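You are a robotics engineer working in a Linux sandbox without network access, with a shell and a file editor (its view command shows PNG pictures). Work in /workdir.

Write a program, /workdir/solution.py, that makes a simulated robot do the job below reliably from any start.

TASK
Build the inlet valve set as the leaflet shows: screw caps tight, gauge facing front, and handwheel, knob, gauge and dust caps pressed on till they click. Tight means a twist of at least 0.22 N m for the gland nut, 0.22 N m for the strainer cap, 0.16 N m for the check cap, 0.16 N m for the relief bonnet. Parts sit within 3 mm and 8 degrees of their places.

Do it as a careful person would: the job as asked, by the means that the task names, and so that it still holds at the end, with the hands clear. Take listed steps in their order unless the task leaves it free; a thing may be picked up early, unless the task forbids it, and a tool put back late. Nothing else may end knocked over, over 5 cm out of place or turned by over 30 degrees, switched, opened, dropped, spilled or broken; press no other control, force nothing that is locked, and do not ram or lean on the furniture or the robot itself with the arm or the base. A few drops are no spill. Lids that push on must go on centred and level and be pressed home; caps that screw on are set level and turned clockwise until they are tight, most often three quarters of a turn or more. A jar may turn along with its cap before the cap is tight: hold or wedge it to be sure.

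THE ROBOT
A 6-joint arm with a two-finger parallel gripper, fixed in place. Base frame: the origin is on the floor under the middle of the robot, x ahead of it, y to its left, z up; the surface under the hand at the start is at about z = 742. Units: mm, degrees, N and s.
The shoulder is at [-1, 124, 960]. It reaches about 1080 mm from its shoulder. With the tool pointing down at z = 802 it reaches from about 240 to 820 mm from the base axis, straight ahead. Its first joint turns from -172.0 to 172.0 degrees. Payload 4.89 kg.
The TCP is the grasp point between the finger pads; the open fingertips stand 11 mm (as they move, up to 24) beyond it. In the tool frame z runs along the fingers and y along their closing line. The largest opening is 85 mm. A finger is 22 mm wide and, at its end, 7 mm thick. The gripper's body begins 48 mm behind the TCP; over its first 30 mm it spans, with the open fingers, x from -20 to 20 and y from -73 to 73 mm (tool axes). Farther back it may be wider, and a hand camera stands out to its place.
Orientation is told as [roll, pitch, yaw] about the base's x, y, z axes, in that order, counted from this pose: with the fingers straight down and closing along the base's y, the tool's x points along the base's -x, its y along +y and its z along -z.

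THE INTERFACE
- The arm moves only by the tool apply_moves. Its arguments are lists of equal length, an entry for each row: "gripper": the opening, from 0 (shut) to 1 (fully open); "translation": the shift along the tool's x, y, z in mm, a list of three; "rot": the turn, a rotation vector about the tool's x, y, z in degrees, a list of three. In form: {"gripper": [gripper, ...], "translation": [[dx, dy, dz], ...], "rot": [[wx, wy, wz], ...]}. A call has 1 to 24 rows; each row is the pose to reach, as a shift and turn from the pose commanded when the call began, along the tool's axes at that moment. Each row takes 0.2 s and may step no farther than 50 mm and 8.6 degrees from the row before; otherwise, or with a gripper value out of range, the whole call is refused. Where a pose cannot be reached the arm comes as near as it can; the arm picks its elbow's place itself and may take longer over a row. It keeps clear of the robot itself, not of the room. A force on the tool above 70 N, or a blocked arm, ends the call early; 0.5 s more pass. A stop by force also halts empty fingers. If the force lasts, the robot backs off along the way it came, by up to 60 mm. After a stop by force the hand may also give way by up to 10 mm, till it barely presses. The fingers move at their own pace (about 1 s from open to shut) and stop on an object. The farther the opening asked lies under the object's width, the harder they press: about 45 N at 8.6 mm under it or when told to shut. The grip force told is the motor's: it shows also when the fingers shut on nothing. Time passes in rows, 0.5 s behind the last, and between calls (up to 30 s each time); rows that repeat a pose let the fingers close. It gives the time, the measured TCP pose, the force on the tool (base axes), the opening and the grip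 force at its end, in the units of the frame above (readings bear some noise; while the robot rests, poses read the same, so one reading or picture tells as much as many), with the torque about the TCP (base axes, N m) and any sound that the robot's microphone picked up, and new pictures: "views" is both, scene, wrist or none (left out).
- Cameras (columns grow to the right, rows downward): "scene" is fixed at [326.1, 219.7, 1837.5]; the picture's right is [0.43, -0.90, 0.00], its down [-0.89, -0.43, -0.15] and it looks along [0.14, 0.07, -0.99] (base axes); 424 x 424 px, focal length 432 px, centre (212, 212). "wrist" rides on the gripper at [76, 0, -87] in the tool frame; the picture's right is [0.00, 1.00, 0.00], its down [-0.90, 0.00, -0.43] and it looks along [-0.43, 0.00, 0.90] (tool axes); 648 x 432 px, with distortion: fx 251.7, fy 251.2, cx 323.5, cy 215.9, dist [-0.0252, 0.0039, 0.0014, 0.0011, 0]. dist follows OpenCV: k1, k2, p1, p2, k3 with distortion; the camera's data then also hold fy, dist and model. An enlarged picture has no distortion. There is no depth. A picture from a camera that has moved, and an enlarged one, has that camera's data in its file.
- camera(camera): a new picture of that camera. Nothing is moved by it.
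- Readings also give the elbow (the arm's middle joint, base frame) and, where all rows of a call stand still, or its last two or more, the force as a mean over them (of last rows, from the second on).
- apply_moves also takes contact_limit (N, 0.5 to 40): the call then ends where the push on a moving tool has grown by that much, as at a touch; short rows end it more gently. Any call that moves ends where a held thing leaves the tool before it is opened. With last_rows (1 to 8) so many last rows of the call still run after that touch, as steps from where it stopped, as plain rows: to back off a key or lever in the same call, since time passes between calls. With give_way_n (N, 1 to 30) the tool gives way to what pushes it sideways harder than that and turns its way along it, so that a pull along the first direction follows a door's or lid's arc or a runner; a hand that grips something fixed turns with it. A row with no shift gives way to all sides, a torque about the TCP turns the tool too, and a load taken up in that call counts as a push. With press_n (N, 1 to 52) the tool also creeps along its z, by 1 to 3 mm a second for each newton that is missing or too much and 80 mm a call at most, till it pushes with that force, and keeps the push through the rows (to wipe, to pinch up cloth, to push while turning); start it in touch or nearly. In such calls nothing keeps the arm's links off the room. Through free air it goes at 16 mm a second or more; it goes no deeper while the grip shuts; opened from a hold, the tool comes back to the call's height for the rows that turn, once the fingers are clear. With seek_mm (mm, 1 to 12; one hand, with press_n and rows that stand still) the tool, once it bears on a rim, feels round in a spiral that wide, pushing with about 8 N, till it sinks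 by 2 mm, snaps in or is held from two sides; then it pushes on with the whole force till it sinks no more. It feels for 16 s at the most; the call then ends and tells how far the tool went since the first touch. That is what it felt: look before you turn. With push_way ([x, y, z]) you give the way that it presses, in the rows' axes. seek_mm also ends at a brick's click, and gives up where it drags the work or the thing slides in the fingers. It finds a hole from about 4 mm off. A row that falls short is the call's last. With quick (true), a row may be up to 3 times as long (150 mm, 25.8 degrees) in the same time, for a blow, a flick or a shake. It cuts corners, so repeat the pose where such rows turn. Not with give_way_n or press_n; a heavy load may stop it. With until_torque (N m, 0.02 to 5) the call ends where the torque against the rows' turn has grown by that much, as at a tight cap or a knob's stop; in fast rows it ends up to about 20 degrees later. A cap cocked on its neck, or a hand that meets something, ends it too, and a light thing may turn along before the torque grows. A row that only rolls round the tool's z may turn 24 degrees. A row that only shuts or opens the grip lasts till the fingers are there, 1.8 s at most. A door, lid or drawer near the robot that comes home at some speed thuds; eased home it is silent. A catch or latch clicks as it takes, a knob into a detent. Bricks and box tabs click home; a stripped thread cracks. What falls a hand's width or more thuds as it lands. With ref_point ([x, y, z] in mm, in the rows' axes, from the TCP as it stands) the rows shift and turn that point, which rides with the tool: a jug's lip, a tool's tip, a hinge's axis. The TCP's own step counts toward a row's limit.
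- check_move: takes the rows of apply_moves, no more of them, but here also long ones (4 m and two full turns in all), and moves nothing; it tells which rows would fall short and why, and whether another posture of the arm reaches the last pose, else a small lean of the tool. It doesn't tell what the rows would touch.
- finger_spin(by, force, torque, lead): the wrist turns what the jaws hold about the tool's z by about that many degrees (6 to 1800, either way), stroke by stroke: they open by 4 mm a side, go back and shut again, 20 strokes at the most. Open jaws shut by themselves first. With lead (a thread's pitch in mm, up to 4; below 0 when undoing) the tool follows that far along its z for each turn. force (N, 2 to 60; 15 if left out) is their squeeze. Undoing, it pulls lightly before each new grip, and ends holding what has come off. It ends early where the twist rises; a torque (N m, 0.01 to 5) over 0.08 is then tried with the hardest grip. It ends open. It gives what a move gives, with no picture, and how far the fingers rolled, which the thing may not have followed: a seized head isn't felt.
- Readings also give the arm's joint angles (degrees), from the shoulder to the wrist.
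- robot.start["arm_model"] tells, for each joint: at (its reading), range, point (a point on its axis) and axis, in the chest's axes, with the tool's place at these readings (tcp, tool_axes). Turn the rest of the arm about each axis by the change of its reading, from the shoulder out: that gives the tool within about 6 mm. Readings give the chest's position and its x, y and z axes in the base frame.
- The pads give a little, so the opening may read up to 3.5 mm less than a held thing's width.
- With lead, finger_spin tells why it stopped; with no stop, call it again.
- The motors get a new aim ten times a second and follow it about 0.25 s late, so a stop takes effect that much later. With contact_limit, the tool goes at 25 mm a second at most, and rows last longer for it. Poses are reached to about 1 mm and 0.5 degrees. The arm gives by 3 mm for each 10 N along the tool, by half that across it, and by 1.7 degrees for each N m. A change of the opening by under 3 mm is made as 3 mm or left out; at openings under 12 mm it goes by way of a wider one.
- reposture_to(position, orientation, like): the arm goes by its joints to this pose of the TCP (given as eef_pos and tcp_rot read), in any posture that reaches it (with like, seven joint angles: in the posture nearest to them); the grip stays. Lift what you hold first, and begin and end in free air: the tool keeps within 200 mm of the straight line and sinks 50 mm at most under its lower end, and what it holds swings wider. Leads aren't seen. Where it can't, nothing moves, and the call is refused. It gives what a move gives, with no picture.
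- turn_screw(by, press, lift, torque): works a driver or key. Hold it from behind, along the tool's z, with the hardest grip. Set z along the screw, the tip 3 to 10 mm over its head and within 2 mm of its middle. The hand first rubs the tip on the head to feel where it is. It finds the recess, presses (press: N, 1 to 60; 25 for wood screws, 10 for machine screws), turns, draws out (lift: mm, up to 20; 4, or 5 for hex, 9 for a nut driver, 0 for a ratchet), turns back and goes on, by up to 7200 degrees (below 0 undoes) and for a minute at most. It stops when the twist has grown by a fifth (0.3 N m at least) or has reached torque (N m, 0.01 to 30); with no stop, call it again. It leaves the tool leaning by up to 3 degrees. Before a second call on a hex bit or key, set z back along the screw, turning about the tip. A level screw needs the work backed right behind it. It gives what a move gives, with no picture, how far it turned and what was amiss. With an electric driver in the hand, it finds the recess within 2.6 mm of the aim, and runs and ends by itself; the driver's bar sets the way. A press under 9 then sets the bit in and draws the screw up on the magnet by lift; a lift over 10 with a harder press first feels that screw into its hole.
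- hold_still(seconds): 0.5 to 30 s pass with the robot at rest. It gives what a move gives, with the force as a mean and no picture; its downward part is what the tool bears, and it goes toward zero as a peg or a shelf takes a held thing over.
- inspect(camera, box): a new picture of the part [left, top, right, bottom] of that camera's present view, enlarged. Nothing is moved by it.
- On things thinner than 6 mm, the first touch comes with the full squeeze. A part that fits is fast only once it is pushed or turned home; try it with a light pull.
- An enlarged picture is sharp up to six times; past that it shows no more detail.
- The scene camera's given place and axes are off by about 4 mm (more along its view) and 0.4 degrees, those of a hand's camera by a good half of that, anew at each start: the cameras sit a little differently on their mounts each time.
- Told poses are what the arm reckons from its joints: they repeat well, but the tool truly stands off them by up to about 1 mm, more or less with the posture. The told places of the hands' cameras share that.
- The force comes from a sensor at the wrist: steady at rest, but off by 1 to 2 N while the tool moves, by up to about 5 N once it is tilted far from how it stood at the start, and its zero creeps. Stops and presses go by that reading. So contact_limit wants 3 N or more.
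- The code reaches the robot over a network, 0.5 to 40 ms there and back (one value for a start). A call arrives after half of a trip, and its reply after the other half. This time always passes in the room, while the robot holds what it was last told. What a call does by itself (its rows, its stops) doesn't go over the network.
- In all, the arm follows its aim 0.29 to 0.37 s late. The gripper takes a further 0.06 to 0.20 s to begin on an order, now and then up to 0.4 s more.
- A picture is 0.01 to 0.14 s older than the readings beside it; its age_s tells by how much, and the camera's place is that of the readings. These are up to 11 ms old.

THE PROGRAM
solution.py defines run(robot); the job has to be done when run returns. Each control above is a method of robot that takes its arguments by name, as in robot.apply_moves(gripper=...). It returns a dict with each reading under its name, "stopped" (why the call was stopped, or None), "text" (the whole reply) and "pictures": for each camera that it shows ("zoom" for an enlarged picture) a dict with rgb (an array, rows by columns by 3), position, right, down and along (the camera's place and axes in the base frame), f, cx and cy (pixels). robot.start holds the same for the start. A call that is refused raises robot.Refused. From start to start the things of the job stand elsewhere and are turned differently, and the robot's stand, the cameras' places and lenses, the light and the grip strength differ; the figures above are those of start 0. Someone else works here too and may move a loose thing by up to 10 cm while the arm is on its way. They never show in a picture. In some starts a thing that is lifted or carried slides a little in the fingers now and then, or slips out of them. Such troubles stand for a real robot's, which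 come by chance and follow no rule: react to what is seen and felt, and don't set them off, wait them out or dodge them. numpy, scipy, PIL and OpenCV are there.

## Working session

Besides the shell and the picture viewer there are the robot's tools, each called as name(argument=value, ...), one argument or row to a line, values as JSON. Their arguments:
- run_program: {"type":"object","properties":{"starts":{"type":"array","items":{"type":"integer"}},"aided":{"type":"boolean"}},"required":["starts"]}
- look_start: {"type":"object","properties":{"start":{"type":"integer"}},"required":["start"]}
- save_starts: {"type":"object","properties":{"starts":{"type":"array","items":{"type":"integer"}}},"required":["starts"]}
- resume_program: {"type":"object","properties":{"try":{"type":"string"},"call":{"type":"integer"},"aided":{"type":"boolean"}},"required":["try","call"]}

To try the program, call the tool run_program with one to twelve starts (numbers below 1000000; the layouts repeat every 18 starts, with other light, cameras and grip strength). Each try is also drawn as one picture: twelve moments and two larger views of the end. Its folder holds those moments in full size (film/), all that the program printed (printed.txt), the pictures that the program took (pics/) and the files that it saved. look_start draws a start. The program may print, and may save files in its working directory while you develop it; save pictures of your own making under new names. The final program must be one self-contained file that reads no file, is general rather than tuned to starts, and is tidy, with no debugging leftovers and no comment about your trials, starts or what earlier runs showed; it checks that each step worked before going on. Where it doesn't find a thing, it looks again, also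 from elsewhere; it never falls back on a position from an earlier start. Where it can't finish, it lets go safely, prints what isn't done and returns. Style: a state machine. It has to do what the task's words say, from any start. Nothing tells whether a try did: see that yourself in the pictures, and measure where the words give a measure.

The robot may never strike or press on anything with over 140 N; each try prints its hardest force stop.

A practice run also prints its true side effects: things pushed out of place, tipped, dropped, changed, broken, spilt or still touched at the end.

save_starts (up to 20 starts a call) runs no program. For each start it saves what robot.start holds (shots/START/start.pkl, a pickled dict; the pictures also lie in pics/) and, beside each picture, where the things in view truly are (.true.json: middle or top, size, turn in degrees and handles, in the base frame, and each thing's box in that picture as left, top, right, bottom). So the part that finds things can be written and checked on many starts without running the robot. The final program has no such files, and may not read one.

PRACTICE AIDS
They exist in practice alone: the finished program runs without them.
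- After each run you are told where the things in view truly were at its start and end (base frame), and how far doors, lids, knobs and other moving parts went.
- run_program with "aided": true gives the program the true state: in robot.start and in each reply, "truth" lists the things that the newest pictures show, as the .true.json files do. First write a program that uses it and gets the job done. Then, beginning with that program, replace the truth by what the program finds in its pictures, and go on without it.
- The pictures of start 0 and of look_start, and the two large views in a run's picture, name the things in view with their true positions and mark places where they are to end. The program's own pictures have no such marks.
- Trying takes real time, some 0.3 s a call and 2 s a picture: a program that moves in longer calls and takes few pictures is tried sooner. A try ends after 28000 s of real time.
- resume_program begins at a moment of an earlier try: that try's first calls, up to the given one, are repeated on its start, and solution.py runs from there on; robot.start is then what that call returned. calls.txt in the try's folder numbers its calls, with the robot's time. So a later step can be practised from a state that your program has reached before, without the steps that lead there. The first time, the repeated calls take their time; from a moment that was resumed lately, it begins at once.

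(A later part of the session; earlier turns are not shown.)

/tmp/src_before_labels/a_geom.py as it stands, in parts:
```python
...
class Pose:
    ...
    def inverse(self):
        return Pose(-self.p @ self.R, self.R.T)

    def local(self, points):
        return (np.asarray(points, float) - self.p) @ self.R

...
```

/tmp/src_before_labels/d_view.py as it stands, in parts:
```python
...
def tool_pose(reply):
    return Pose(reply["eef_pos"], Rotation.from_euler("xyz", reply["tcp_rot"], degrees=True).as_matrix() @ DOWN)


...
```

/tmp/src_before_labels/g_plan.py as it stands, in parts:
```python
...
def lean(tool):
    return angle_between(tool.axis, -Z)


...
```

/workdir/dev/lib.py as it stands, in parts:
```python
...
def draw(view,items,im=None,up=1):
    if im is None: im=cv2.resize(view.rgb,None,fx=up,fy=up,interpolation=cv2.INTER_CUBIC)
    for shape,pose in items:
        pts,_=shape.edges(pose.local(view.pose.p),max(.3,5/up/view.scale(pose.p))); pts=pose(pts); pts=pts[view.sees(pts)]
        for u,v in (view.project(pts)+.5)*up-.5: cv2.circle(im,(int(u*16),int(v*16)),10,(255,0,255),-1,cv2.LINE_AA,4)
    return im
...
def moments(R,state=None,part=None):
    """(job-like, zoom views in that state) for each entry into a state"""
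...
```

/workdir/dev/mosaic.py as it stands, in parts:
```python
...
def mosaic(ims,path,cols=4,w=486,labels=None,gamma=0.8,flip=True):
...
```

```bash
cd /workdir && ./tr 021_start118 "== VERIFY spring collar" "== NEXT_STEP relief bonnet" 200 | awk '/LOCATE relief bonnet/{f=1} f' | grep -v -E "presence|fit measure_load" | head -120
```

```text
== LOCATE relief bonnet #403 t=877 152.4 -140.7 20.8 ax-3.9 82.4 -6.5
 # 404 99.9 -99.1 151.6 42.4 F -0.1 0.1 0.0 gap 38.4 0.0 
 # 406 200.3 -99.4 152.1 42.2 F -0.6 -0.1 1.0 gap 38.4 0.2 
 cands 405 407 1.91 152.3 -140.5 20.9 ax-3.7 82.5 -6.5 | 1.89 152.4 -140.5 21.1 ax-3.7 82.2 -6.8 | 1.04 144.4 -89.5 21. ax 14.8 -75.2 0. 
== PICK relief bonnet #407 t=882 152.3 -140.5 20.9 ax-3.7 82.5 -6.5
 # 408 149.5 -100.2 79.1 45.9 F -1.5 0.4 0.8 Tz 0.1 gap 44.4 0.1 
 fit pick 409 d 0.03 0.16 0.12 rot 0. 0. 0. 0.66
 mark 2.13
 # 410 149.6 -100.6 71.4 46.4 F -0.9 -0.3 0.4 gap 44.4 0.1 
 # 411 cl5 150.2 -100.2 33.3 46.4 F -1.0 0.3 0.5 gap 44.4 0.1 
 # 412 150.1 -100.1 32.1 46.4 F -1.0 0.0 1.5 gap 28.1 36.5 
 # 413 cl12 149.9 -100.3 42.4 46.4 F -0.9 0.2 -1.3 gap 28.1 36.1 
== SET_DOWN relief bonnet #413 t=897 
 # 414 57.1 -135.5 79.2 89.6 F -0.1 2.0 0.0 gap 28.1 36.5 
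 # 416 56.8 -135.5 70.5 90.3 F 0.3 2.3 0.3 gap 28.1 36.3 
 # 417 cl4.0 56.9 -135.2 58.4 90.3 F -0.6 2.5 -0.2 gap 28.1 36.2 
 # 418 56.9 -135.2 58.4 90.3 F -0.4 2.3 1.7 gap 40.4 0.0 
 # 419 56.6 -135.6 117.3 90.4 F 0.0 1.5 1.7 gap 40.4 0.0 
== LOCATE relief bonnet #419 t=911 45.3 -125. 19.2 ax-0. -0.1 89.9
 # 420 95.4 -114.9 186.1 42.5 F -1.3 -0.5 0.4 gap 40.4 0.1 
 # 422 -4.8 -115.2 185.4 42.6 F -0.9 0.3 0.8 gap 40.4 0.1 
 cands 421 423 2.05 49.5 -122.1 -0. ax 0. 0. 90. | 1.29 49.5 -125.3 46. ax 0. -0. -90. | 1.23 46.2 -124.9 15.6 ax-0. -0.1 89.9
== PICK relief bonnet #423 t=916 49.5 -122.1 -0. ax 0. 0. 90.
 # 424 49.4 -121.8 99.3 42.6 F -0.8 -1.2 2.0 gap 44.4 0.0 
 fit pick 425 d 0.16 -0.13 -0.01 rot 0. 0. 0. 0.53
 mark 2.14
 # 426 49.9 -122.5 92.7 42.6 F -0.7 -0.2 2.3 gap 44.4 0.0 
 # 427 cl5 49.6 -122.8 53.7 42.6 F -0.2 -1.1 1.1 gap 44.4 0.1 
 # 428 49.4 -122.8 53.7 42.6 F -0.5 -0.5 1.5 gap 29.6 39.9 
 # 429 cl12 50.2 -122.5 63.4 42.6 F -0.5 -0.3 -1.2 gap 29.6 39.9 
== INSERT relief bonnet #429 t=928 
 # 430 75.7 17.4 167.0 12.8 F -1.1 -0.2 -1.4 gap 30.0 40.2 
 fit measure_stack 432 d 0.44 0.43 0.0 rot 0. 0. 0. 0.61
 # 433 65.8 0.3 156.8 12.8 F -0.9 -0.2 -0.5 gap 30.0 39.9 
 # 434 cl5 66.6 0.4 150.8 12.8 F -0.8 -0.2 1.5 gap 30.0 40.2 TOUCH
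 # 435 cl8 66.0 -0.1 150.5 12.8 F -0.2 -0.1 1.4 gap 30.0 40.1 TOUCH
 # 436 press_n: 12 seek_mm: 4 65.9 6.1 133.1 12.9 F -1.1 0.6 1.5 gap 30.0 39.2 stopped: stopped in row 6: it sank and bears again or is held from two sides; the commanded pose is now the measured one 
 # 437 cl8 66.0 6.3 133.1 12.9 F 0.0 1.0 1.4 gap 30.0 39.3 TOUCH
 # 438 press_n: 12 seek_mm: 4 66.5 1.8 123.0 12.8 F -0.8 -0.5 2.4 gap 29.6 39.2 stopped: stopped in row 6: it sank and bears again or is held from two sides; the commanded pose is now the measured one
 # 439 cl8 66.5 1.8 123.0 12.8 F -0.4 0.2 1.3 gap 29.6 38.6 TOUCH
relief bonnet INSERT: the part doesnt go in
== RECOVER relief bonnet #439 t=958 
 # 440 hold_ seconds: 2 66.5 1.8 123.0 12.8 F -0.8 0.3 1.1 gap 29.6 39.0 
 # 441 cl20 67.0 2.0 159.8 12.8 F -0.2 -0.9 -0.8 gap 29.6 39.0 
== INSERT relief bonnet #441 t=964 
 # 442 75.5 17.3 167.9 12.8 F -1.4 -0.2 -0.9 gap 29.6 38.9 
 fit measure_stack 444 d 0.44 0.7 0.0 rot 0. 0. 0. 0.60
 # 445 66.1 -0.1 156.4 12.8 F -1.2 0.1 -1.6 gap 29.6 38.6 
 # 446 cl5 66.4 0.4 129.3 12.8 F -1.0 0.7 -1.0 gap 29.6 38.6 
 # 447 cl5 66.8 0.9 123.1 12.8 F -1.1 -0.5 -2.0 gap 29.6 39.6 TOUCH
 # 448 cl8 66.8 0.7 123.1 12.8 F -1.2 -0.8 0.3 gap 29.6 38.8 TOUCH
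 # 449 press_n: 12 seek_mm: 4 66.8 1.0 123.0 12.6 F -2.2 -0.8 1.0 gap 29.6 38.9 stopped: stopped in row 6: it sank and bears again or is held from two sides; the commanded pose is now the measured one
 # 450 cl8 66.8 1.0 123.0 12.6 F -1.6 -0.3 0.8 gap 29.6 39.6 TOUCH
 # 451 press_n: 12 seek_mm: 4 66.7 0.9 122.9 12.3 F -1.9 0.4 1.7 gap 29.6 38.9 stopped: stopped in row 6: it sank and bears again or is held from two sides; the commanded pose is now the measured one 
 # 452 cl8 66.7 0.9 122.9 12.2 F -1.6 0.4 0.5 gap 29.6 39.1 TOUCH
relief bonnet INSERT: the part doesnt go in
== RECOVER relief bonnet #452 t=990 
 # 453 hold_ seconds: 2 66.7 0.9 122.9 12.2 F -1.5 0.4 0.4 gap 29.6 39.2 
 # 454 cl20 66.8 1.4 159.6 12.3 F -1.0 -0.4 -1.3 gap 29.6 38.4 
== INSERT relief bonnet #454 t=996 
 # 455 75.4 16.9 167.2 12.8 F -0.4 -0.4 -0.5 gap 29.6 38.6 
 fit measure_stack 457 d 0.48 0.27 0.0 rot 0. 0. 0. 0.61
 # 458 65.9 -0.4 157.3 12.8 F -0.8 0.1 -1.0 gap 29.6 38.8 
 # 459 cl5 66.1 -0.0 129.7 12.8 F -0.5 0.4 -0.5 gap 29.6 38.8 
 # 460 cl5 66.5 0.9 123.3 12.8 F -0.2 -0.6 -2.1 gap 29.6 39.3 TOUCH
 # 461 cl8 66.5 0.9 123.3 12.8 F -0.6 -0.7 0.5 gap 29.6 39.2 TOUCH
 # 462 press_n: 12 seek_mm: 4 66.6 0.9 123.2 12.7 F -0.4 -0.6 1.2 gap 29.6 39.3 stopped: stopped in row 6: it sank and bears again or is held from two sides; the commanded pose is now the measured one
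 # 463 cl8 66.6 0.9 123.2 12.7 F -0.5 -0.5 1.0 gap 29.6 39.0 TOUCH
 # 464 press_n: 12 seek_mm: 4 66.7 1.2 122.6 12.7 F -11.5 -3.6 10.2 gap 29.6 39.2 the tool went since the first touch: 0.3 0.1 -0.5
 # 465 66.7 1.3 122.6 12.7 F -9.9 -1.6 9.8 gap 29.6 39.5 
 # 466 cl8 66.7 1.4 122.6 12.7 F -6.1 -1.7 1.5 gap 29.6 39.1 TOUCH
 # 467 66.7 1.3 122.6 12.3 F -5.5 -2.3 2.5 gap 29.6 38.9 
relief bonnet INSERT: the part doesnt go in
== RECOVER relief bonnet #467 t=1035 
 # 468 hold_ seconds: 2 66.7 1.3 122.6 12.3 F -5.3 -2.3 2.5 gap 29.6 39.1 
 # 469 cl20 67.4 1.8 159.4 12.2 F -0.1 0.0 -1.2 gap 29.6 39.7 
== INSERT relief bonnet #469 t=1042 
 # 470 76.1 16.8 167.7 12.7 F -1.5 0.2 -0.7 gap 29.6 38.9 
 fit measure_stack 472 d 0.39 0.43 0.0 rot 0. 0. 0. 0.60
 # 473 66.1 -0.0 156.4 12.7 F -0.8 -0.3 -1.0 gap 29.6 39.7 
 # 474 cl5 66.1 0.4 129.1 12.7 F -0.9 0.8 -1.7 gap 29.6 39.2 
 # 475 cl5 66.6 0.9 122.7 12.7 F -0.3 0.3 0.6 gap 29.6 38.4 TOUCH
 # 476 cl8 66.6 0.9 122.7 12.7 F 0.1 0.2 1.3 gap 29.6 39.2 TOUCH
 # 477 press_n: 12 seek_mm: 4 66.5 1.0 122.7 12.8 F -0.2 0.3 1.7 gap 29.6 38.3 stopped: stopped in row 6: it sank and bears again or is held from two sides; the commanded pose is now the measured one 
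 # 478 cl8 66.5 1.0 122.7 12.8 F 0.1 0.8 1.2 gap 29.6 38.8 TOUCH
 # 479 press_n: 12 seek_mm: 4 66.8 1.1 122.0 8.9 F -11.6 -4.1 10.2 gap 29.6 39.5 the tool went since the first touch: 0.3 0.0 -0.7
 # 480 66.8 1.1 122.0 8.9 F -7.5 -2.4 9.5 gap 29.6 38.9 
 # 481 cl8 66.8 1.1 122.0 8.9 F -6.3 -2.1 1.9 gap 29.6 39.2 TOUCH
 # 482 66.8 1.1 122.0 8.9 F -1.3 0.0 0.9 gap 29.6 39.0 
relief bonnet INSERT: the part doesnt go in
== RECOVER relief bonnet #482 t=1080 
 # 483 hold_ seconds: 2 66.8 1.0 122.0 8.9 F -1.5 0.0 0.9 gap 29.6 38.8 
 # 484 cl20 66.8 1.1 122.0 8.9 F -2.5 -0.5 -7.3 gap 29.6 39.2 TOUCH
 # 485 66.8 1.0 121.9 8.9 F -0.8 0.0 1.0 gap 42.0 0.0 
 # 486 66.8 1.1 170.6 8.9 F -0.9 0.0 0.7 gap 42.0 0.0 
== VERIFY relief bonnet #486 t=1089 67.2 1.3 68.2 ax 0.3 0.4 89.5
 # 487 73.1 51.2 208.6 112.3 F -0.4 -0.5 0.7 gap 42.0 0.1 
 # 489 39.8 -44.3 209.0 112.6 F -1.0 0.9 0.6 gap 42.0 0.0 
 fit measure_stack 488 490 d 0.02 0.01 0.0 rot 0. 0. 0. 0.53
== PICK relief bonnet #490 t=1095 66.4 -0.1 56.7 ax 0.1 0.2 89.8
 # 491 66.9 0.2 155.6 -2.2 F -0.8 0.2 0.9 gap 44.8 0.0 
 fit pick 492 d -0.39 -0.07 0.04 rot 0. 0. 0. 0.48
 mark 1.53
 # 493 66.9 0.1 149.8 -2.2 F -0.4 0.0 0.8 gap 44.8 0.0 
 # 494 65.8 -0.0 150.0 -2.2 F -0.7 0.0 0.6 gap 44.8 0.0 
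 # 495 cl5 65.9 0.2 109.6 -2.2 F -1.4 0.4 0.4 gap 44.8 0.0 
 # 496 66.0 0.1 109.6 -2.7 F -0.7 -0.5 0.9 gap 30.0 35.6 
 # 497 cl12 66.0 0.1 109.7 -2.7 F -2.6 0.0 0.7 gap 30.0 35.7 TOUCH
 # 498 66.1 -0.0 109.6 -2.7 F -1.2 0.4 1.0 gap 42.4 0.0 
relief bonnet PICK: the part is stuck
== RECOVER relief bonnet #498 t=1112 66.2 0. 56.8 ax-0.2 0.1 89.8
 # 499 hold_ seconds: 2 66.1 -0.0 109.6 -2.7 F -1.2 0.5 1.3 gap 42.4 0.1 
 # 500 65.8 -0.2 159.0 -2.7 F -1.5 0.5 0.7 gap 42.4 0.0 
== VERIFY relief bonnet #500 t=1117 66.2 0. 56.8 ax-0.2 0.1 89.8
 # 501 92.2 -43.9 209.1 -27.6 F -0.8 -0.3 0.2 gap 42.4 0.1 
 # 503 57.8 50.3 208.5 -27.5 F -0.9 -0.3 1.2 gap 42.4 0.0 
 fit measure_stack 502 504 d 0.43 -0.09 0.0 rot 0. 0. 0. 0.54
== SCREW relief bonnet #504 t=1121 66. -0.1 57. ax-0.1 0.1 89.9
 # 505 66.1 0.3 152.8 42.5 F -0.6 -0.9 0.7 gap 42.4 0.0 
 # 506 cl5 66.2 0.3 110.4 42.5 F -0.1 -0.1 0.1 gap 42.4 0.1 
```

```bash
cd /workdir && ./tr 021_start124 "== INSERT gland nut" "== NEXT_STEP gland nut" 200 | grep -v -E "presence|fit measure_load" | head -50; grep "NEXT_STEP tap spindle" runs/021_start124/trace.txt;  grep "NEXT_STEP spring collar" runs/021_start118/trace.txt
```

```text
== INSERT gland nut #451 t=724 
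 # 452 -132.1 20.0 154.5 48.6 F -0.6 -0.4 -1.8 gap 38.4 39.6 
 fit measure_stack 454 d 0.13 -0.03 0.0 rot 0. 0. 0. 0.61
 # 455 -132.4 0.6 144.2 48.6 F -0.8 -0.1 -1.0 gap 38.4 40.5 
 # 456 -131.6 -0.4 143.7 48.6 F -0.3 0.2 -1.0 gap 38.4 39.9 
 # 457 cl5 -131.9 -0.7 112.8 48.6 F -1.0 -0.7 -1.3 gap 38.4 41.0 
 # 458 cl5 -132.2 -0.7 95.1 48.6 F -0.4 0.0 -2.6 gap 38.4 40.7 TOUCH
 # 459 cl8 -132.2 -0.7 95.1 48.6 F -0.3 -0.2 -0.3 gap 38.4 40.5 TOUCH
 # 460 press_n: 12 seek_mm: 4 -132.2 -0.8 95.0 48.6 F 0.0 0.6 0.3 gap 38.4 40.5 stopped: stopped in row 6: it sank and bears again or is held from two sides; the commanded pose is now the measured one
 # 461 cl8 -132.2 -0.8 95.0 48.6 F -0.3 0.3 0.2 gap 38.4 41.0 TOUCH
 # 462 press_n: 12 seek_mm: 4 -132.2 -0.7 95.0 49.2 F -0.6 -0.3 0.8 gap 38.4 40.5 stopped: stopped in row 6: it sank and bears again or is held from two sides; the commanded pose is now the measured o
 # 463 cl8 -132.2 -0.7 95.0 49.2 F -0.3 0.2 0.1 gap 38.4 39.9 TOUCH
gland nut INSERT: the part doesnt go in
== RECOVER gland nut #463 t=756 
 # 464 hold_ seconds: 2 -132.1 -0.5 95.0 49.2 F -1.9 -2.8 0.8 gap 38.4 40.8 
 # 465 cl20 -132.2 0.1 146.9 49.2 F -0.1 -0.1 -1.9 gap 38.4 40.4 
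== INSERT gland nut #465 t=764 
 # 466 -132.3 19.8 154.8 48.7 F -0.4 -0.4 -1.5 gap 38.4 40.3 
 fit measure_stack 468 d 0.14 -0.42 0.0 rot 0. 0. 0. 0.61
 # 469 -132.0 0.0 149.8 48.7 F -0.5 -0.2 -1.7 gap 38.4 40.5 
 # 470 cl5 -131.9 0.5 118.5 48.7 F -0.3 -0.2 -1.1 gap 38.4 40.6 
 # 471 cl5 -132.0 0.2 94.9 48.7 F -0.2 0.2 -0.3 gap 38.4 40.5 TOUCH
== SCREW gland nut #471 t=775 
 # 472 press_n: 8 until_torque: 0.3 -131.9 0.2 94.5 -41.1 F -3.3 -4.1 6.4 gap 38.4 40.4 
 # 473 -131.8 0.1 94.5 -41.2 F -0.6 0.2 -0.6 gap 50.0 0.0 
 # 474 -131.9 0.6 88.5 -41.6 F -0.4 -0.5 -0.5 gap 50.0 0.1 
 # 475 -131.8 -0.5 88.4 -41.6 F -0.7 -0.3 -0.5 gap 50.0 0.0 
 # 476 finge by: 1080 force: 25 torque: 0.31 lead: 1.7 -131.9 -0.4 84.9 -111.1 F -0.7 -0.1 -0.7 gap 58.0 0.1 fingers rolled: 970.0 strokes: 6
 # 477 finge by: 1080 force: 25 torque: 0.31 lead: 1.7 -131.8 -0.3 84.6 98.3 F -0.3 0.0 -0.9 gap 58.0 0.1 stopped: the twist at the wrist rose to the torque asked for fingers rolled: 28.0 strokes: 2
 # 478 -131.9 -0.2 84.6 98.3 F -0.4 -0.2 -0.9 gap 52.0 0.0 
 # 479 -131.6 -0.5 145.6 98.3 F -0.6 -0.6 -1.3 gap 52.0 0.1 
== VERIFY gland nut #479 t=881 -132.1 -0.1 55.3 ax 0.1 0.2 89.8
 # 480 -158.6 -43.3 180.9 118.7 F -0.5 -0.3 -1.1 gap 52.0 0.1 
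 # 482 -124.7 50.3 180.5 118.7 F -0.7 -0.3 -0.7 gap 52.0 0.1 
 fit measure_stack 481 483 d -0.1 0.17 0.0 rot 0. 0. 0. 0.75
== NEXT_STEP gland nut #483 t=885 -131.9 0. 51.5 ax-0.4 0.3 89.5
== NEXT_STEP tap spindle #214 t=346 [-131.9   -0.2   56.6] ax[ 0.1 -0.1 89.9]
== NEXT_STEP tap spindle #441 t=708 [-131.8    0.2   55.5] ax[ 0.2  0.1 89.8]
== NEXT_STEP spring collar #307 t=467 [66.5  0.7 91.1] ax[-0.   0.2 89.8]
== NEXT_STEP spring collar #403 t=877 [66.7  1.  91.2] ax[ 0.   0.2 89.8]
```

```bash
cd /workdir && grep -E "fit measure_load \[(431|443)\]" runs/021_start118/trace.txt | cut -c19-100; echo;  grep -E "fit measure_load \[(453|467)\]" runs/021_start124/trace.txt | cut -c19-100; cat dev/t_load.py | cut -c1-240; cat > dev/t_x.py <<'E'
from dev.lib import *
ims=[]
for run,name in (('021_start118','relief bonnet'),('021_start124','gland nut'),('021_start117','relief bonnet'),('021_start117','gland nut')):
    R=Run(run)
    for j in list(moments(R,'INSERT',name))[:2]:
        v=j.get()[0]; ims.append(draw(v,[(j.part.shape,v.tool@j.held)]))
mosaic(ims,'/tmp/v/x.png',3,450)
E
./py dev/t_x.py
```

```text
 [431] d [-0.02, 0.0, 0.04] rot [-0.1  0.  -0. ] 0.17
 [431] d [-0.06, 0.14, -2.2] rot [0. 0. 0.] 0.20
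 [431] d [-0.1, 0.1, 2.08] rot [0. 0. 0.] 0.19
 [431] d [-0.04, 0.05, 4.13] rot [ 0. -0.  0.] 0.19
 [431] d [-0.21, 0.01, 5.48] rot [0. 0. 0.] 0.19
 [431] d [-0.01, -0.26, 8.21] rot [0. 0. 0.] 0.18
 [431] d [0.04, -0.09, 10.41] rot [-0. -0. -0.] 0.20
 [431] d [-1.03, 0.13, 0.66] rot [-0.2 -1.3 -0. ] 0.21
 [431] d [-3.35, 0.06, 0.38] rot [-0.  -6.5  0. ] 0.21
 [431] d [4.14, 0.07, 0.53] rot [-0.1  6.6 -0. ] 0.18
 [431] d [-8.61, 0.18, -0.49] rot [  0.1 -13.9  -0. ] 0.21
 [431] d [9.38, 0.55, -1.11] rot [-0.  13.3 -0. ] 0.22
 [443] d [-0.44, 0.12, 0.01] rot [-0.  -0.2  0. ] 0.24
 [443] d [0.05, 0.11, -1.99] rot [-0.1  0.1 -0. ] 0.27
 [443] d [-0.22, 0.18, 1.78] rot [-0.  -0.1  0. ] 0.22
 [443] d [-0.02, 0.18, 4.22] rot [-0.1 -0.  -0. ] 0.21
 [443] d [-0.29, 0.15, 5.71] rot [-0.1 -0.  -0. ] 0.21
 [443] d [0.32, -0.13, 7.94] rot [0.1 0.  0. ] 0.23
 [443] d [0.9, 0.02, 10.95] rot [ 0.1  0.1 -0. ] 0.28
 [443] d [-0.69, 0.12, -0.37] rot [-0.  -1.6  0. ] 0.26
 [443] d [-1.19, 0.03, -0.06] rot [ 0.  -4.5 -0. ] 0.27
 [443] d [5.22, -0.13, 0.41] rot [0.2 7.9 0. ] 0.25
 [443] d [-7.65, -0.05, -0.51] rot [ -0.  -13.9   0. ] 0.22
 [443] d [7.26, -0.39, 0.31] rot [ 0.2 12.5  0. ] 0.22

 [453] d [-0.17, -0.15, 0.35] rot [0.  0.2 0. ] 0.67
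 [453] d [-0.14, -0.15, 0.3] rot [ 0.   0.2 -0. ] 0.67
 [453] d [-0.34, -0.12, 0.6] rot [0.  0.2 0. ] 0.67
 [453] d [-0.43, -0.11, 0.73] rot [ 0.   0.2 -0. ] 0.66
 [453] d [-0.63, -0.19, 4.11] rot [-0.   0.1  0. ] 0.17
 [453] d [-0.19, -0.22, 8.13] rot [-0. -0. -0.] 0.10
 [453] d [-0.19, -0.17, 10.2] rot [ 0. -0. -0.] 0.08
 [453] d [-0.19, -0.14, 0.54] rot [ 0.1  0.6 -0. ] 0.69
 [453] d [-0.21, -0.14, 0.54] rot [ 0.1  0.5 -0. ] 0.69
 [453] d [-0.17, -0.14, 0.54] rot [0.1 0.7 0. ] 0.69
 [453] d [-0.49, -0.12, 0.21] rot [ 0.1 -3.  -0. ] 0.50
 [453] d [-0.15, -0.14, 0.53] rot [0.1 0.8 0. ] 0.69
 [467] d [1.17, -0.17, 0.26] rot [ 0. -0. -0.] 0.23
 [467] d [0.96, -0.18, 0.47] rot [ 0.  -0.1 -0. ] 0.22
 [467] d [0.62, -0.16, 5.17] rot [ 0.   0.2 -0. ] 0.66
 [467] d [0.52, -0.14, 5.35] rot [ 0.   0.2 -0. ] 0.66
 [467] d [0.41, -0.12, 5.52] rot [ 0.   0.2 -0. ] 0.65
 [467] d [0.28, -0.09, 5.73] rot [-0.   0.2  0. ] 0.63
 [467] d [-0.3, 0.06, 6.32] rot [-0.1 -0.   0. ] 0.55
 [467] d [0.71, -0.15, 5.27] rot [ 0.1  0.7 -0. ] 0.68
 [467] d [1.22, -0.16, 0.92] rot [ 0.  -2.1 -0. ] 0.35
 [467] d [0.74, -0.15, 5.28] rot [0.1 0.8 0. ] 0.69
 [467] d [1.05, -0.17, 0.38] rot [-0.  -5.8  0. ] 0.30
 [467] d [1.24, -0.21, 5.29] rot [-0.1  4.4 -0. ] 0.49
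from dev.lib import *
import os, dev.lib as L
fits=[]; of=L.fit
def nf(*a,**k):
    o=of(*a,**k); fits.append(o); return o
L.fit=nf
for run in sorted(os.path.basename(d) for a in sys.argv[1:] for d in glob.glob('/workdir/runs/'+a+'*')):
    R=Run(run)
    for j in moments(R):
        if j.state not in('INSERT','SET_DOWN') or not j.ns: continue
        r=R.by[j.ns[0]][3]; tool=tool_pose(r); pose=tool@j.held; c=pose(j.part.shape.middle)
        T=[t for n in j.ns for t in R.by[n][3].get('truth') or [] if t['name']==TRUE.get(j.part.name,j.part.name) and length(c-t['centre'])<30]
        if not T: T=[dict(centre=c+np.nan)]
        j.arm=Fake(); j.arm.pose=tool; j.arm.gap=r['finger_gap']; j.eye=Fake(); v=R.view(j.ns[0],j.mount); j.eye.close_up=lambda *a:v
        fits.clear(); j.measure_load(); new=tool@j.held; ax=swing(tool.axis,-Z)@tool.R
        d=(T[0]['centre']-c)@ax; e=(new(j.part.shape.middle)-c)@ax; rot=length(rotvec(new.R@pose.R.T))
        if length(d)>1.7 or length(e)>1.2 or rot>1 or not j.part.shape.round: print(run[4:],j.state[:3],j.part.name,j.ns[0],'true',np.round(d,1),'seen',np.round(e,1),'rot %.1f'%rot,' '.join('%.0f'%(100*s) for _,s in fits))
```

View /tmp/v/x.png

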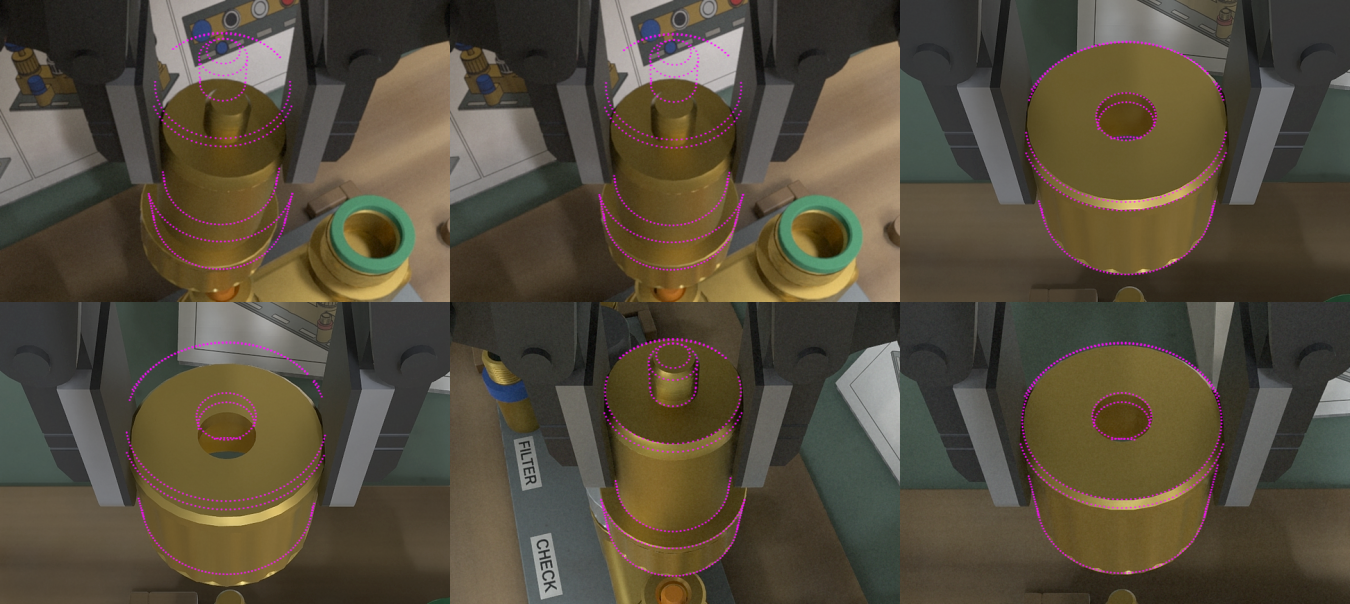

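```bash
cd /workdir && grep -E "fit measure_load \[(415)\]" runs/021_start118/trace.txt | cut -c19-100; cat > dev/t_x.py <<'E'
from dev.lib import *
import os
ims=[]
for run in sorted(os.path.basename(d) for d in glob.glob('/workdir/runs/021*')):
    R=Run(run); M=list(moments(R))
    for j,k in zip(M,M[1:]):
        if j.state!='SET_DOWN': continue
        low=j.board.local(k.part.pose(k.part.shape.skin))[:,2].min(); tool=j.destination@j.held.inverse()
        print(run,j.part.name,j.n,'lean %.0f'%lean(tool),'let go at %.1f'%low,'gap',R.by[j.n][3]['finger_gap'], 'lean after %.0f'%lean(tool_pose(R.by[k.n][3])))
        if low>3: v=j.get()[0]; ims.append(draw(v,[(j.part.shape,v.tool@j.held)]))
mosaic(ims,'/tmp/v/x.png',3,450)
E
./py dev/t_x.py
```

```text
 [415] d [0.49, 0.45, 0.13] rot [-0.  -0.1  0.1] 0.56
 [415] d [0.48, 0.44, 0.16] rot [-0.  -0.1  0.1] 0.56
 [415] d [0.56, 0.46, 0.1] rot [-0.  -0.1  0.1] 0.56
 [415] d [2.71, 0.43, 1.39] rot [-0.   0.   0.1] 0.39
 [415] d [5.16, 0.37, 2.56] rot [-0. -0.  0.] 0.21
 [415] d [7.01, 0.3, 3.39] rot [-0. -0.  0.] 0.18
 [415] d [9.45, -0.06, 4.28] rot [ 0. -0. -0.] 0.17
 [415] d [0.41, 0.46, 0.27] rot [-0.1 -0.4  0.1] 0.57
 [415] d [0.55, 0.33, 2.63] rot [-0.  -5.5  0. ] 0.36
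 [415] d [1.84, -0.12, -1.74] rot [ 0.1  1.6 -0.3] 0.47
 [415] d [-0.33, 0.32, 2.72] rot [-0.  -7.8  0.1] 0.36
 [415] d [1.19, 0.05, -6.12] rot [-0.1 13.3  0.1] 0.27
021_start108 relief piston 175 lean 5 let go at -1.1 gap 20.0 lean after 5
021_start108 relief piston 191 lean 55 let go at -0.4 gap 7.5 lean after 55
021_start108 tap spindle 232 lean 5 let go at -0.2 gap 9.6 lean after 5
021_start108 relief bonnet 505 lean 50 let go at 0.1 gap 28.1 lean after 50
021_start109 relief bonnet 407 lean 50 let go at -0.4 gap 29.5 lean after 50
021_start111 relief bonnet 506 lean 65 let go at 20.2 gap 29.7 lean after 65
021_start114 relief bonnet 452 lean 10 let go at -0.8 gap 38.8 lean after 10
021_start114 relief bonnet 469 lean 50 let go at -0.4 gap 28.0 lean after 50
021_start115 relief bonnet 405 lean 55 let go at 0.4 gap 27.9 lean after 56
021_start117 relief bonnet 411 lean 50 let go at 0.0 gap 27.9 lean after 50
021_start118 relief bonnet 413 lean 65 let go at 19.1 gap 28.1 lean after 65
021_start124 relief spring 367 lean 0 let go at -1.0 gap 32.8 lean after 0
021_start124 relief spring 384 lean 45 let go at 2.6 gap 15.1 lean after 45
021_start124 relief bonnet 557 lean 50 let go at 0.3 gap 29.9 lean after 50
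```

View /tmp/v/x.png

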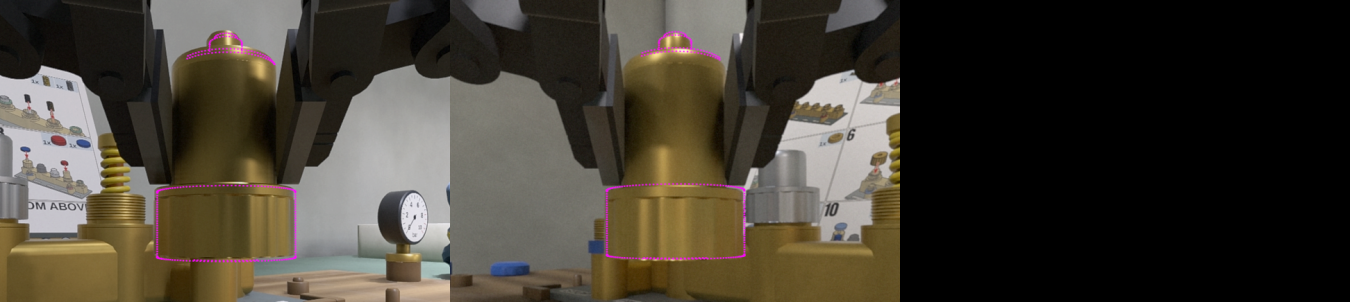

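```bash
cd /workdir && cat dev/t_mc.py dev/t_plan.py | cut -c1-250; (./py dev/t_mc.py 1 120 > /tmp/mc_before.txt 2>&1 &) ; ./py dev/t_plan.py > /tmp/plan_before.txt 2>&1; tail -30 /tmp/plan_before.txt | cut -c1-200
```

```text
from dev.lib import *
P=pickle.load(open('dev/poses.pkl','rb')); rng=np.random.default_rng(int(sys.argv[1])); N=int(sys.argv[2])
for idx in [int(a) for a in sys.argv[3:]] or range(18):
    res={}
    for tilt in [0,*leaflet()[idx].shape.sides(),180]:
      for rep in range(N):
        poses,B=P[rng.choice(STARTS)]; B=Pose(*B); body=B@BODY_ON_BOARD; parts=leaflet()
        for k,(p,q) in enumerate(zip(parts,poses)):
            p.pose=Pose(*q)
            if k<idx: p.pose=body@Pose(SITES[p.site]+p.seat*Z); p.done=True
        p=parts[idx]; j=Job.__new__(Job); j.parts,j.body,j.board=parts,body,B; T=j.terrain_without(p); seat=j.seat(p)
        if tilt==180 and p.reversible or tilt==0 and rep>1: continue
        while 1:
            spot=B([rng.uniform(-400,400),rng.uniform(-150,100),0]); spot[2]=T.height(spot)
            p.pose=p.shape.resting(turn(rng.uniform(0,360)*Z)@turn(tilt*X),spot)
            if spot[2]<B.p[2]+.5 and T.lift(p.pose(p.shape.bulk))<.5: break
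        p.pose=right_way_up(p,p.pose); s=''
        for k in range(5):
            plan=next(Planner(T).plans(p,seat),None)
            if plan is None: s+='X%s'%np.round(B.local(p.pose.p)[:2]).astype(int); break
            p.pose=right_way_up(p,plan[3]); final=length(p.pose.p-seat.p)<1
            s+='i' if final else 'u' if p.pose.axis[2]>.7 else 'l'
            if final: break
        res.setdefault(round(tilt),[]).append(s)
    print(p.name,'|'.join(' %d: %s '%(t,' '.join(r)) for t,r in res.items()),flush=True)
from dev.lib import *
P=pickle.load(open('dev/poses.pkl','rb'))
for i in [int(a) for a in sys.argv[1:]] or STARTS:
    poses,B=P[i]; B=Pose(*B); body=B@BODY_ON_BOARD
    parts=leaflet()
    for p,q in zip(parts,poses): p.pose=Pose(*q)
    print('start',i,i%18)
    for p in parts:
        seat=body@Pose(SITES[p.site]+p.seat*Z)
        for k in range(4):
            t0=time.time()
            j=Job.__new__(Job); j.parts,j.body,j.board=parts,body,B; T=j.terrain_without(p)
            plan=next(Planner(T).plans(p,seat),None)
            if plan is None: print('  NO PLAN',p.name,B.local(p.pose.p),p.pose.axis@B.R); p.pose=seat; break
            hold,tool,op,dest=plan; end=dest@hold.tool
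            final=length(dest.p-seat.p)<1
            c1,c2=T.clearance(arm_skin(tool,hold.width,op)),T.clearance(arm_skin(end,hold.width,hold.width+12))
            if not hold.from_above or c1<7 or (c2<4 and i==STARTS[0]):
                print('  %-15s at %s ax %s lean %.0f/%.0f yaw %.0f/%.0f merit %.0f w %.0f/%.0f hold %s cl %d/%d dest %s %.1fs'%(p.name,np.round(B.local(p.pose.p)),p.pose.axis@B.R,lean(tool),lean(end),wrap(heading(-tool.R[:,0]@B.R)-90),wrap(heading(-e
            p.pose=dest
            if final: p.done=True; break
start 26 8
  tap spindle     at [-408.   96.    2.] ax [-0.97 -0.09 -0.22] lean 3/10 yaw 95/-57 merit 21 w 10/24 hold [20.  0. 31.] cl 12/12 dest [-307.    1.   10.] 2.5s
  tap spindle     at [-307.    1.   10.] ax [0.84 0.54 0.  ] lean 40/50 yaw -57/-45 merit 20 w 10/24 hold [15.  0. 47.] cl 12/12 dest [-132.  155.   56.] 0.4s
  relief bonnet   at [ 35. -99.   8.] ax [0.71 0.68 0.16] lean 41/40 yaw -46/-127 merit 21 w 30/44 hold [12.  0. 47.] cl 12/12 dest [ 30. -30.   0.] 1.7s
start 29 11
  seat bush       at [-28. -83. -12.] ax [0. 0. 1.] lean 0/0 yaw 0/0 merit 0 w 21/35 hold [ 0.  0. 34.] cl 0/-1 dest [-132.  155.   48.] 0.1s
  relief piston   at [419. -34.  -1.] ax [ 0.99  0.04 -0.16] lean 6/15 yaw -87/-14 merit 5 w 21/35 hold [19.  0. -7.] cl 7/12 dest [144. -55.  10.] 4.0s
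  relief piston   at [144. -55.  10.] ax [0.24 0.97 0.  ] lean 40/50 yaw -14/51 merit 23 w 8/22 hold [15.  0. 36.] cl 12/12 dest [150. -30.   0.] 1.4s
  relief bonnet   at [242. 151.  20.] ax [ 0.92 -0.39 -0.11] lean 2/5 yaw 67/6 merit 24 w 30/44 hold [21.  0. 29.] cl 12/12 dest [282.  92.  20.] 5.1s
  relief bonnet   at [282.  92.  20.] ax [ 0.1  -0.99  0.  ] lean 45/45 yaw 6/36 merit 22 w 30/44 hold [10.  0. 43.] cl 12/12 dest [285.  60.   0.] 1.8s
start 30 12
  check poppet    at [-374.  -96.    1.] ax [-0.02 -0.96 -0.28] lean 6/10 yaw -1/-37 merit 22 w 8/22 hold [20.  0. 19.] cl 12/12 dest [-290.   14.   10.] 2.7s
  check poppet    at [-290.   14.   10.] ax [-0.61 -0.8   0.  ] lean 40/50 yaw -37/3 merit 20 w 8/22 hold [15.  0. 36.] cl 12/12 dest [-285.   15.    0.] 1.1s
  relief piston   at [328. -91.  -1.] ax [-0.05 -0.99 -0.16] lean 44/55 yaw -3/3 merit 15 w 8/22 hold [20.  0. 34.] cl 12/12 dest [255. -30.   0.] 1.4s
  relief bonnet   at [ 191. -114.   10.] ax [-0.99 -0.1  -0.13] lean 48/50 yaw 96/63 merit 23 w 30/44 hold [12.  0. 42.] cl 12/12 dest [ 45. -30.   0.] 1.7s
start 31 13
  relief piston   at [136. -89.  -1.] ax [-0.01 -0.99 -0.16] lean 34/65 yaw -1/-106 merit 20 w 8/22 hold [21.  0. 31.] cl 12/12 dest [150. -30.   0.] 1.4s
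  tap spindle     at [-410.  -65.    2.] ax [-0.97  0.15 -0.22] lean 3/10 yaw 81/-71 merit 21 w 10/24 hold [20.  0. 31.] cl 12/12 dest [-325.   21.   10.] 2.6s
  tap spindle     at [-325.   21.   10.] ax [0.94 0.33 0.  ] lean 40/50 yaw -71/-45 merit 20 w 10/24 hold [15.  0. 47.] cl 12/12 dest [-132.  155.   56.] 0.5s
  relief spring   at [254. -73.  -5.] ax [ 0.02 -1.    0.  ] lean 45/45 yaw 1/-1 merit 14 w 16/30 hold [19.  0. 29.] cl 12/12 dest [150. -30.   0.] 1.8s
  relief bonnet   at [251. 128.  21.] ax [ 0.08 -0.99 -0.13] lean 48/50 yaw -175/14 merit 23 w 30/44 hold [12.  0. 42.] cl 12/12 dest [285.  60.   0.] 1.7s
start 32 14
  relief piston   at [148. -94.  -0.] ax [ 0.02 -0.99 -0.16] lean 44/55 yaw 1/-86 merit 15 w 8/22 hold [20.  0. 34.] cl 12/12 dest [150. -30.   0.] 1.5s
  relief bonnet   at [ 311. -117.    8.] ax [-0.35  0.93  0.14] lean 42/40 yaw 21/4 merit 21 w 30/44 hold [12.  0. 47.] cl 12/12 dest [300.  60.   0.] 2.2s
start 33 15
  check poppet    at [-400.   95.   -1.] ax [-1.    0.04  0.  ] lean 0/0 yaw 87/-26 merit 22 w 8/22 hold [21.  0. 22.] cl 12/12 dest [-277.  -15.   10.] 2.2s
  check poppet    at [-277.  -15.   10.] ax [0.43 0.9  0.  ] lean 40/50 yaw -26/89 merit 20 w 8/22 hold [15.  0. 36.] cl 12/12 dest [-300.   15.    0.] 1.0s
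  relief bonnet   at [190. -17.  21.] ax [-0.82 -0.56 -0.11] lean 47/50 yaw -56/-1 merit 23 w 30/44 hold [12.  0. 42.] cl 12/12 dest [ 45. -30.   0.] 1.7s
start 34 16
  relief bonnet   at [ 196. -155.   10.] ax [ 0.98  0.15 -0.13] lean 48/50 yaw -81/56 merit 23 w 30/44 hold [12.  0. 42.] cl 12/12 dest [ 45. -30.   0.] 1.7s
```

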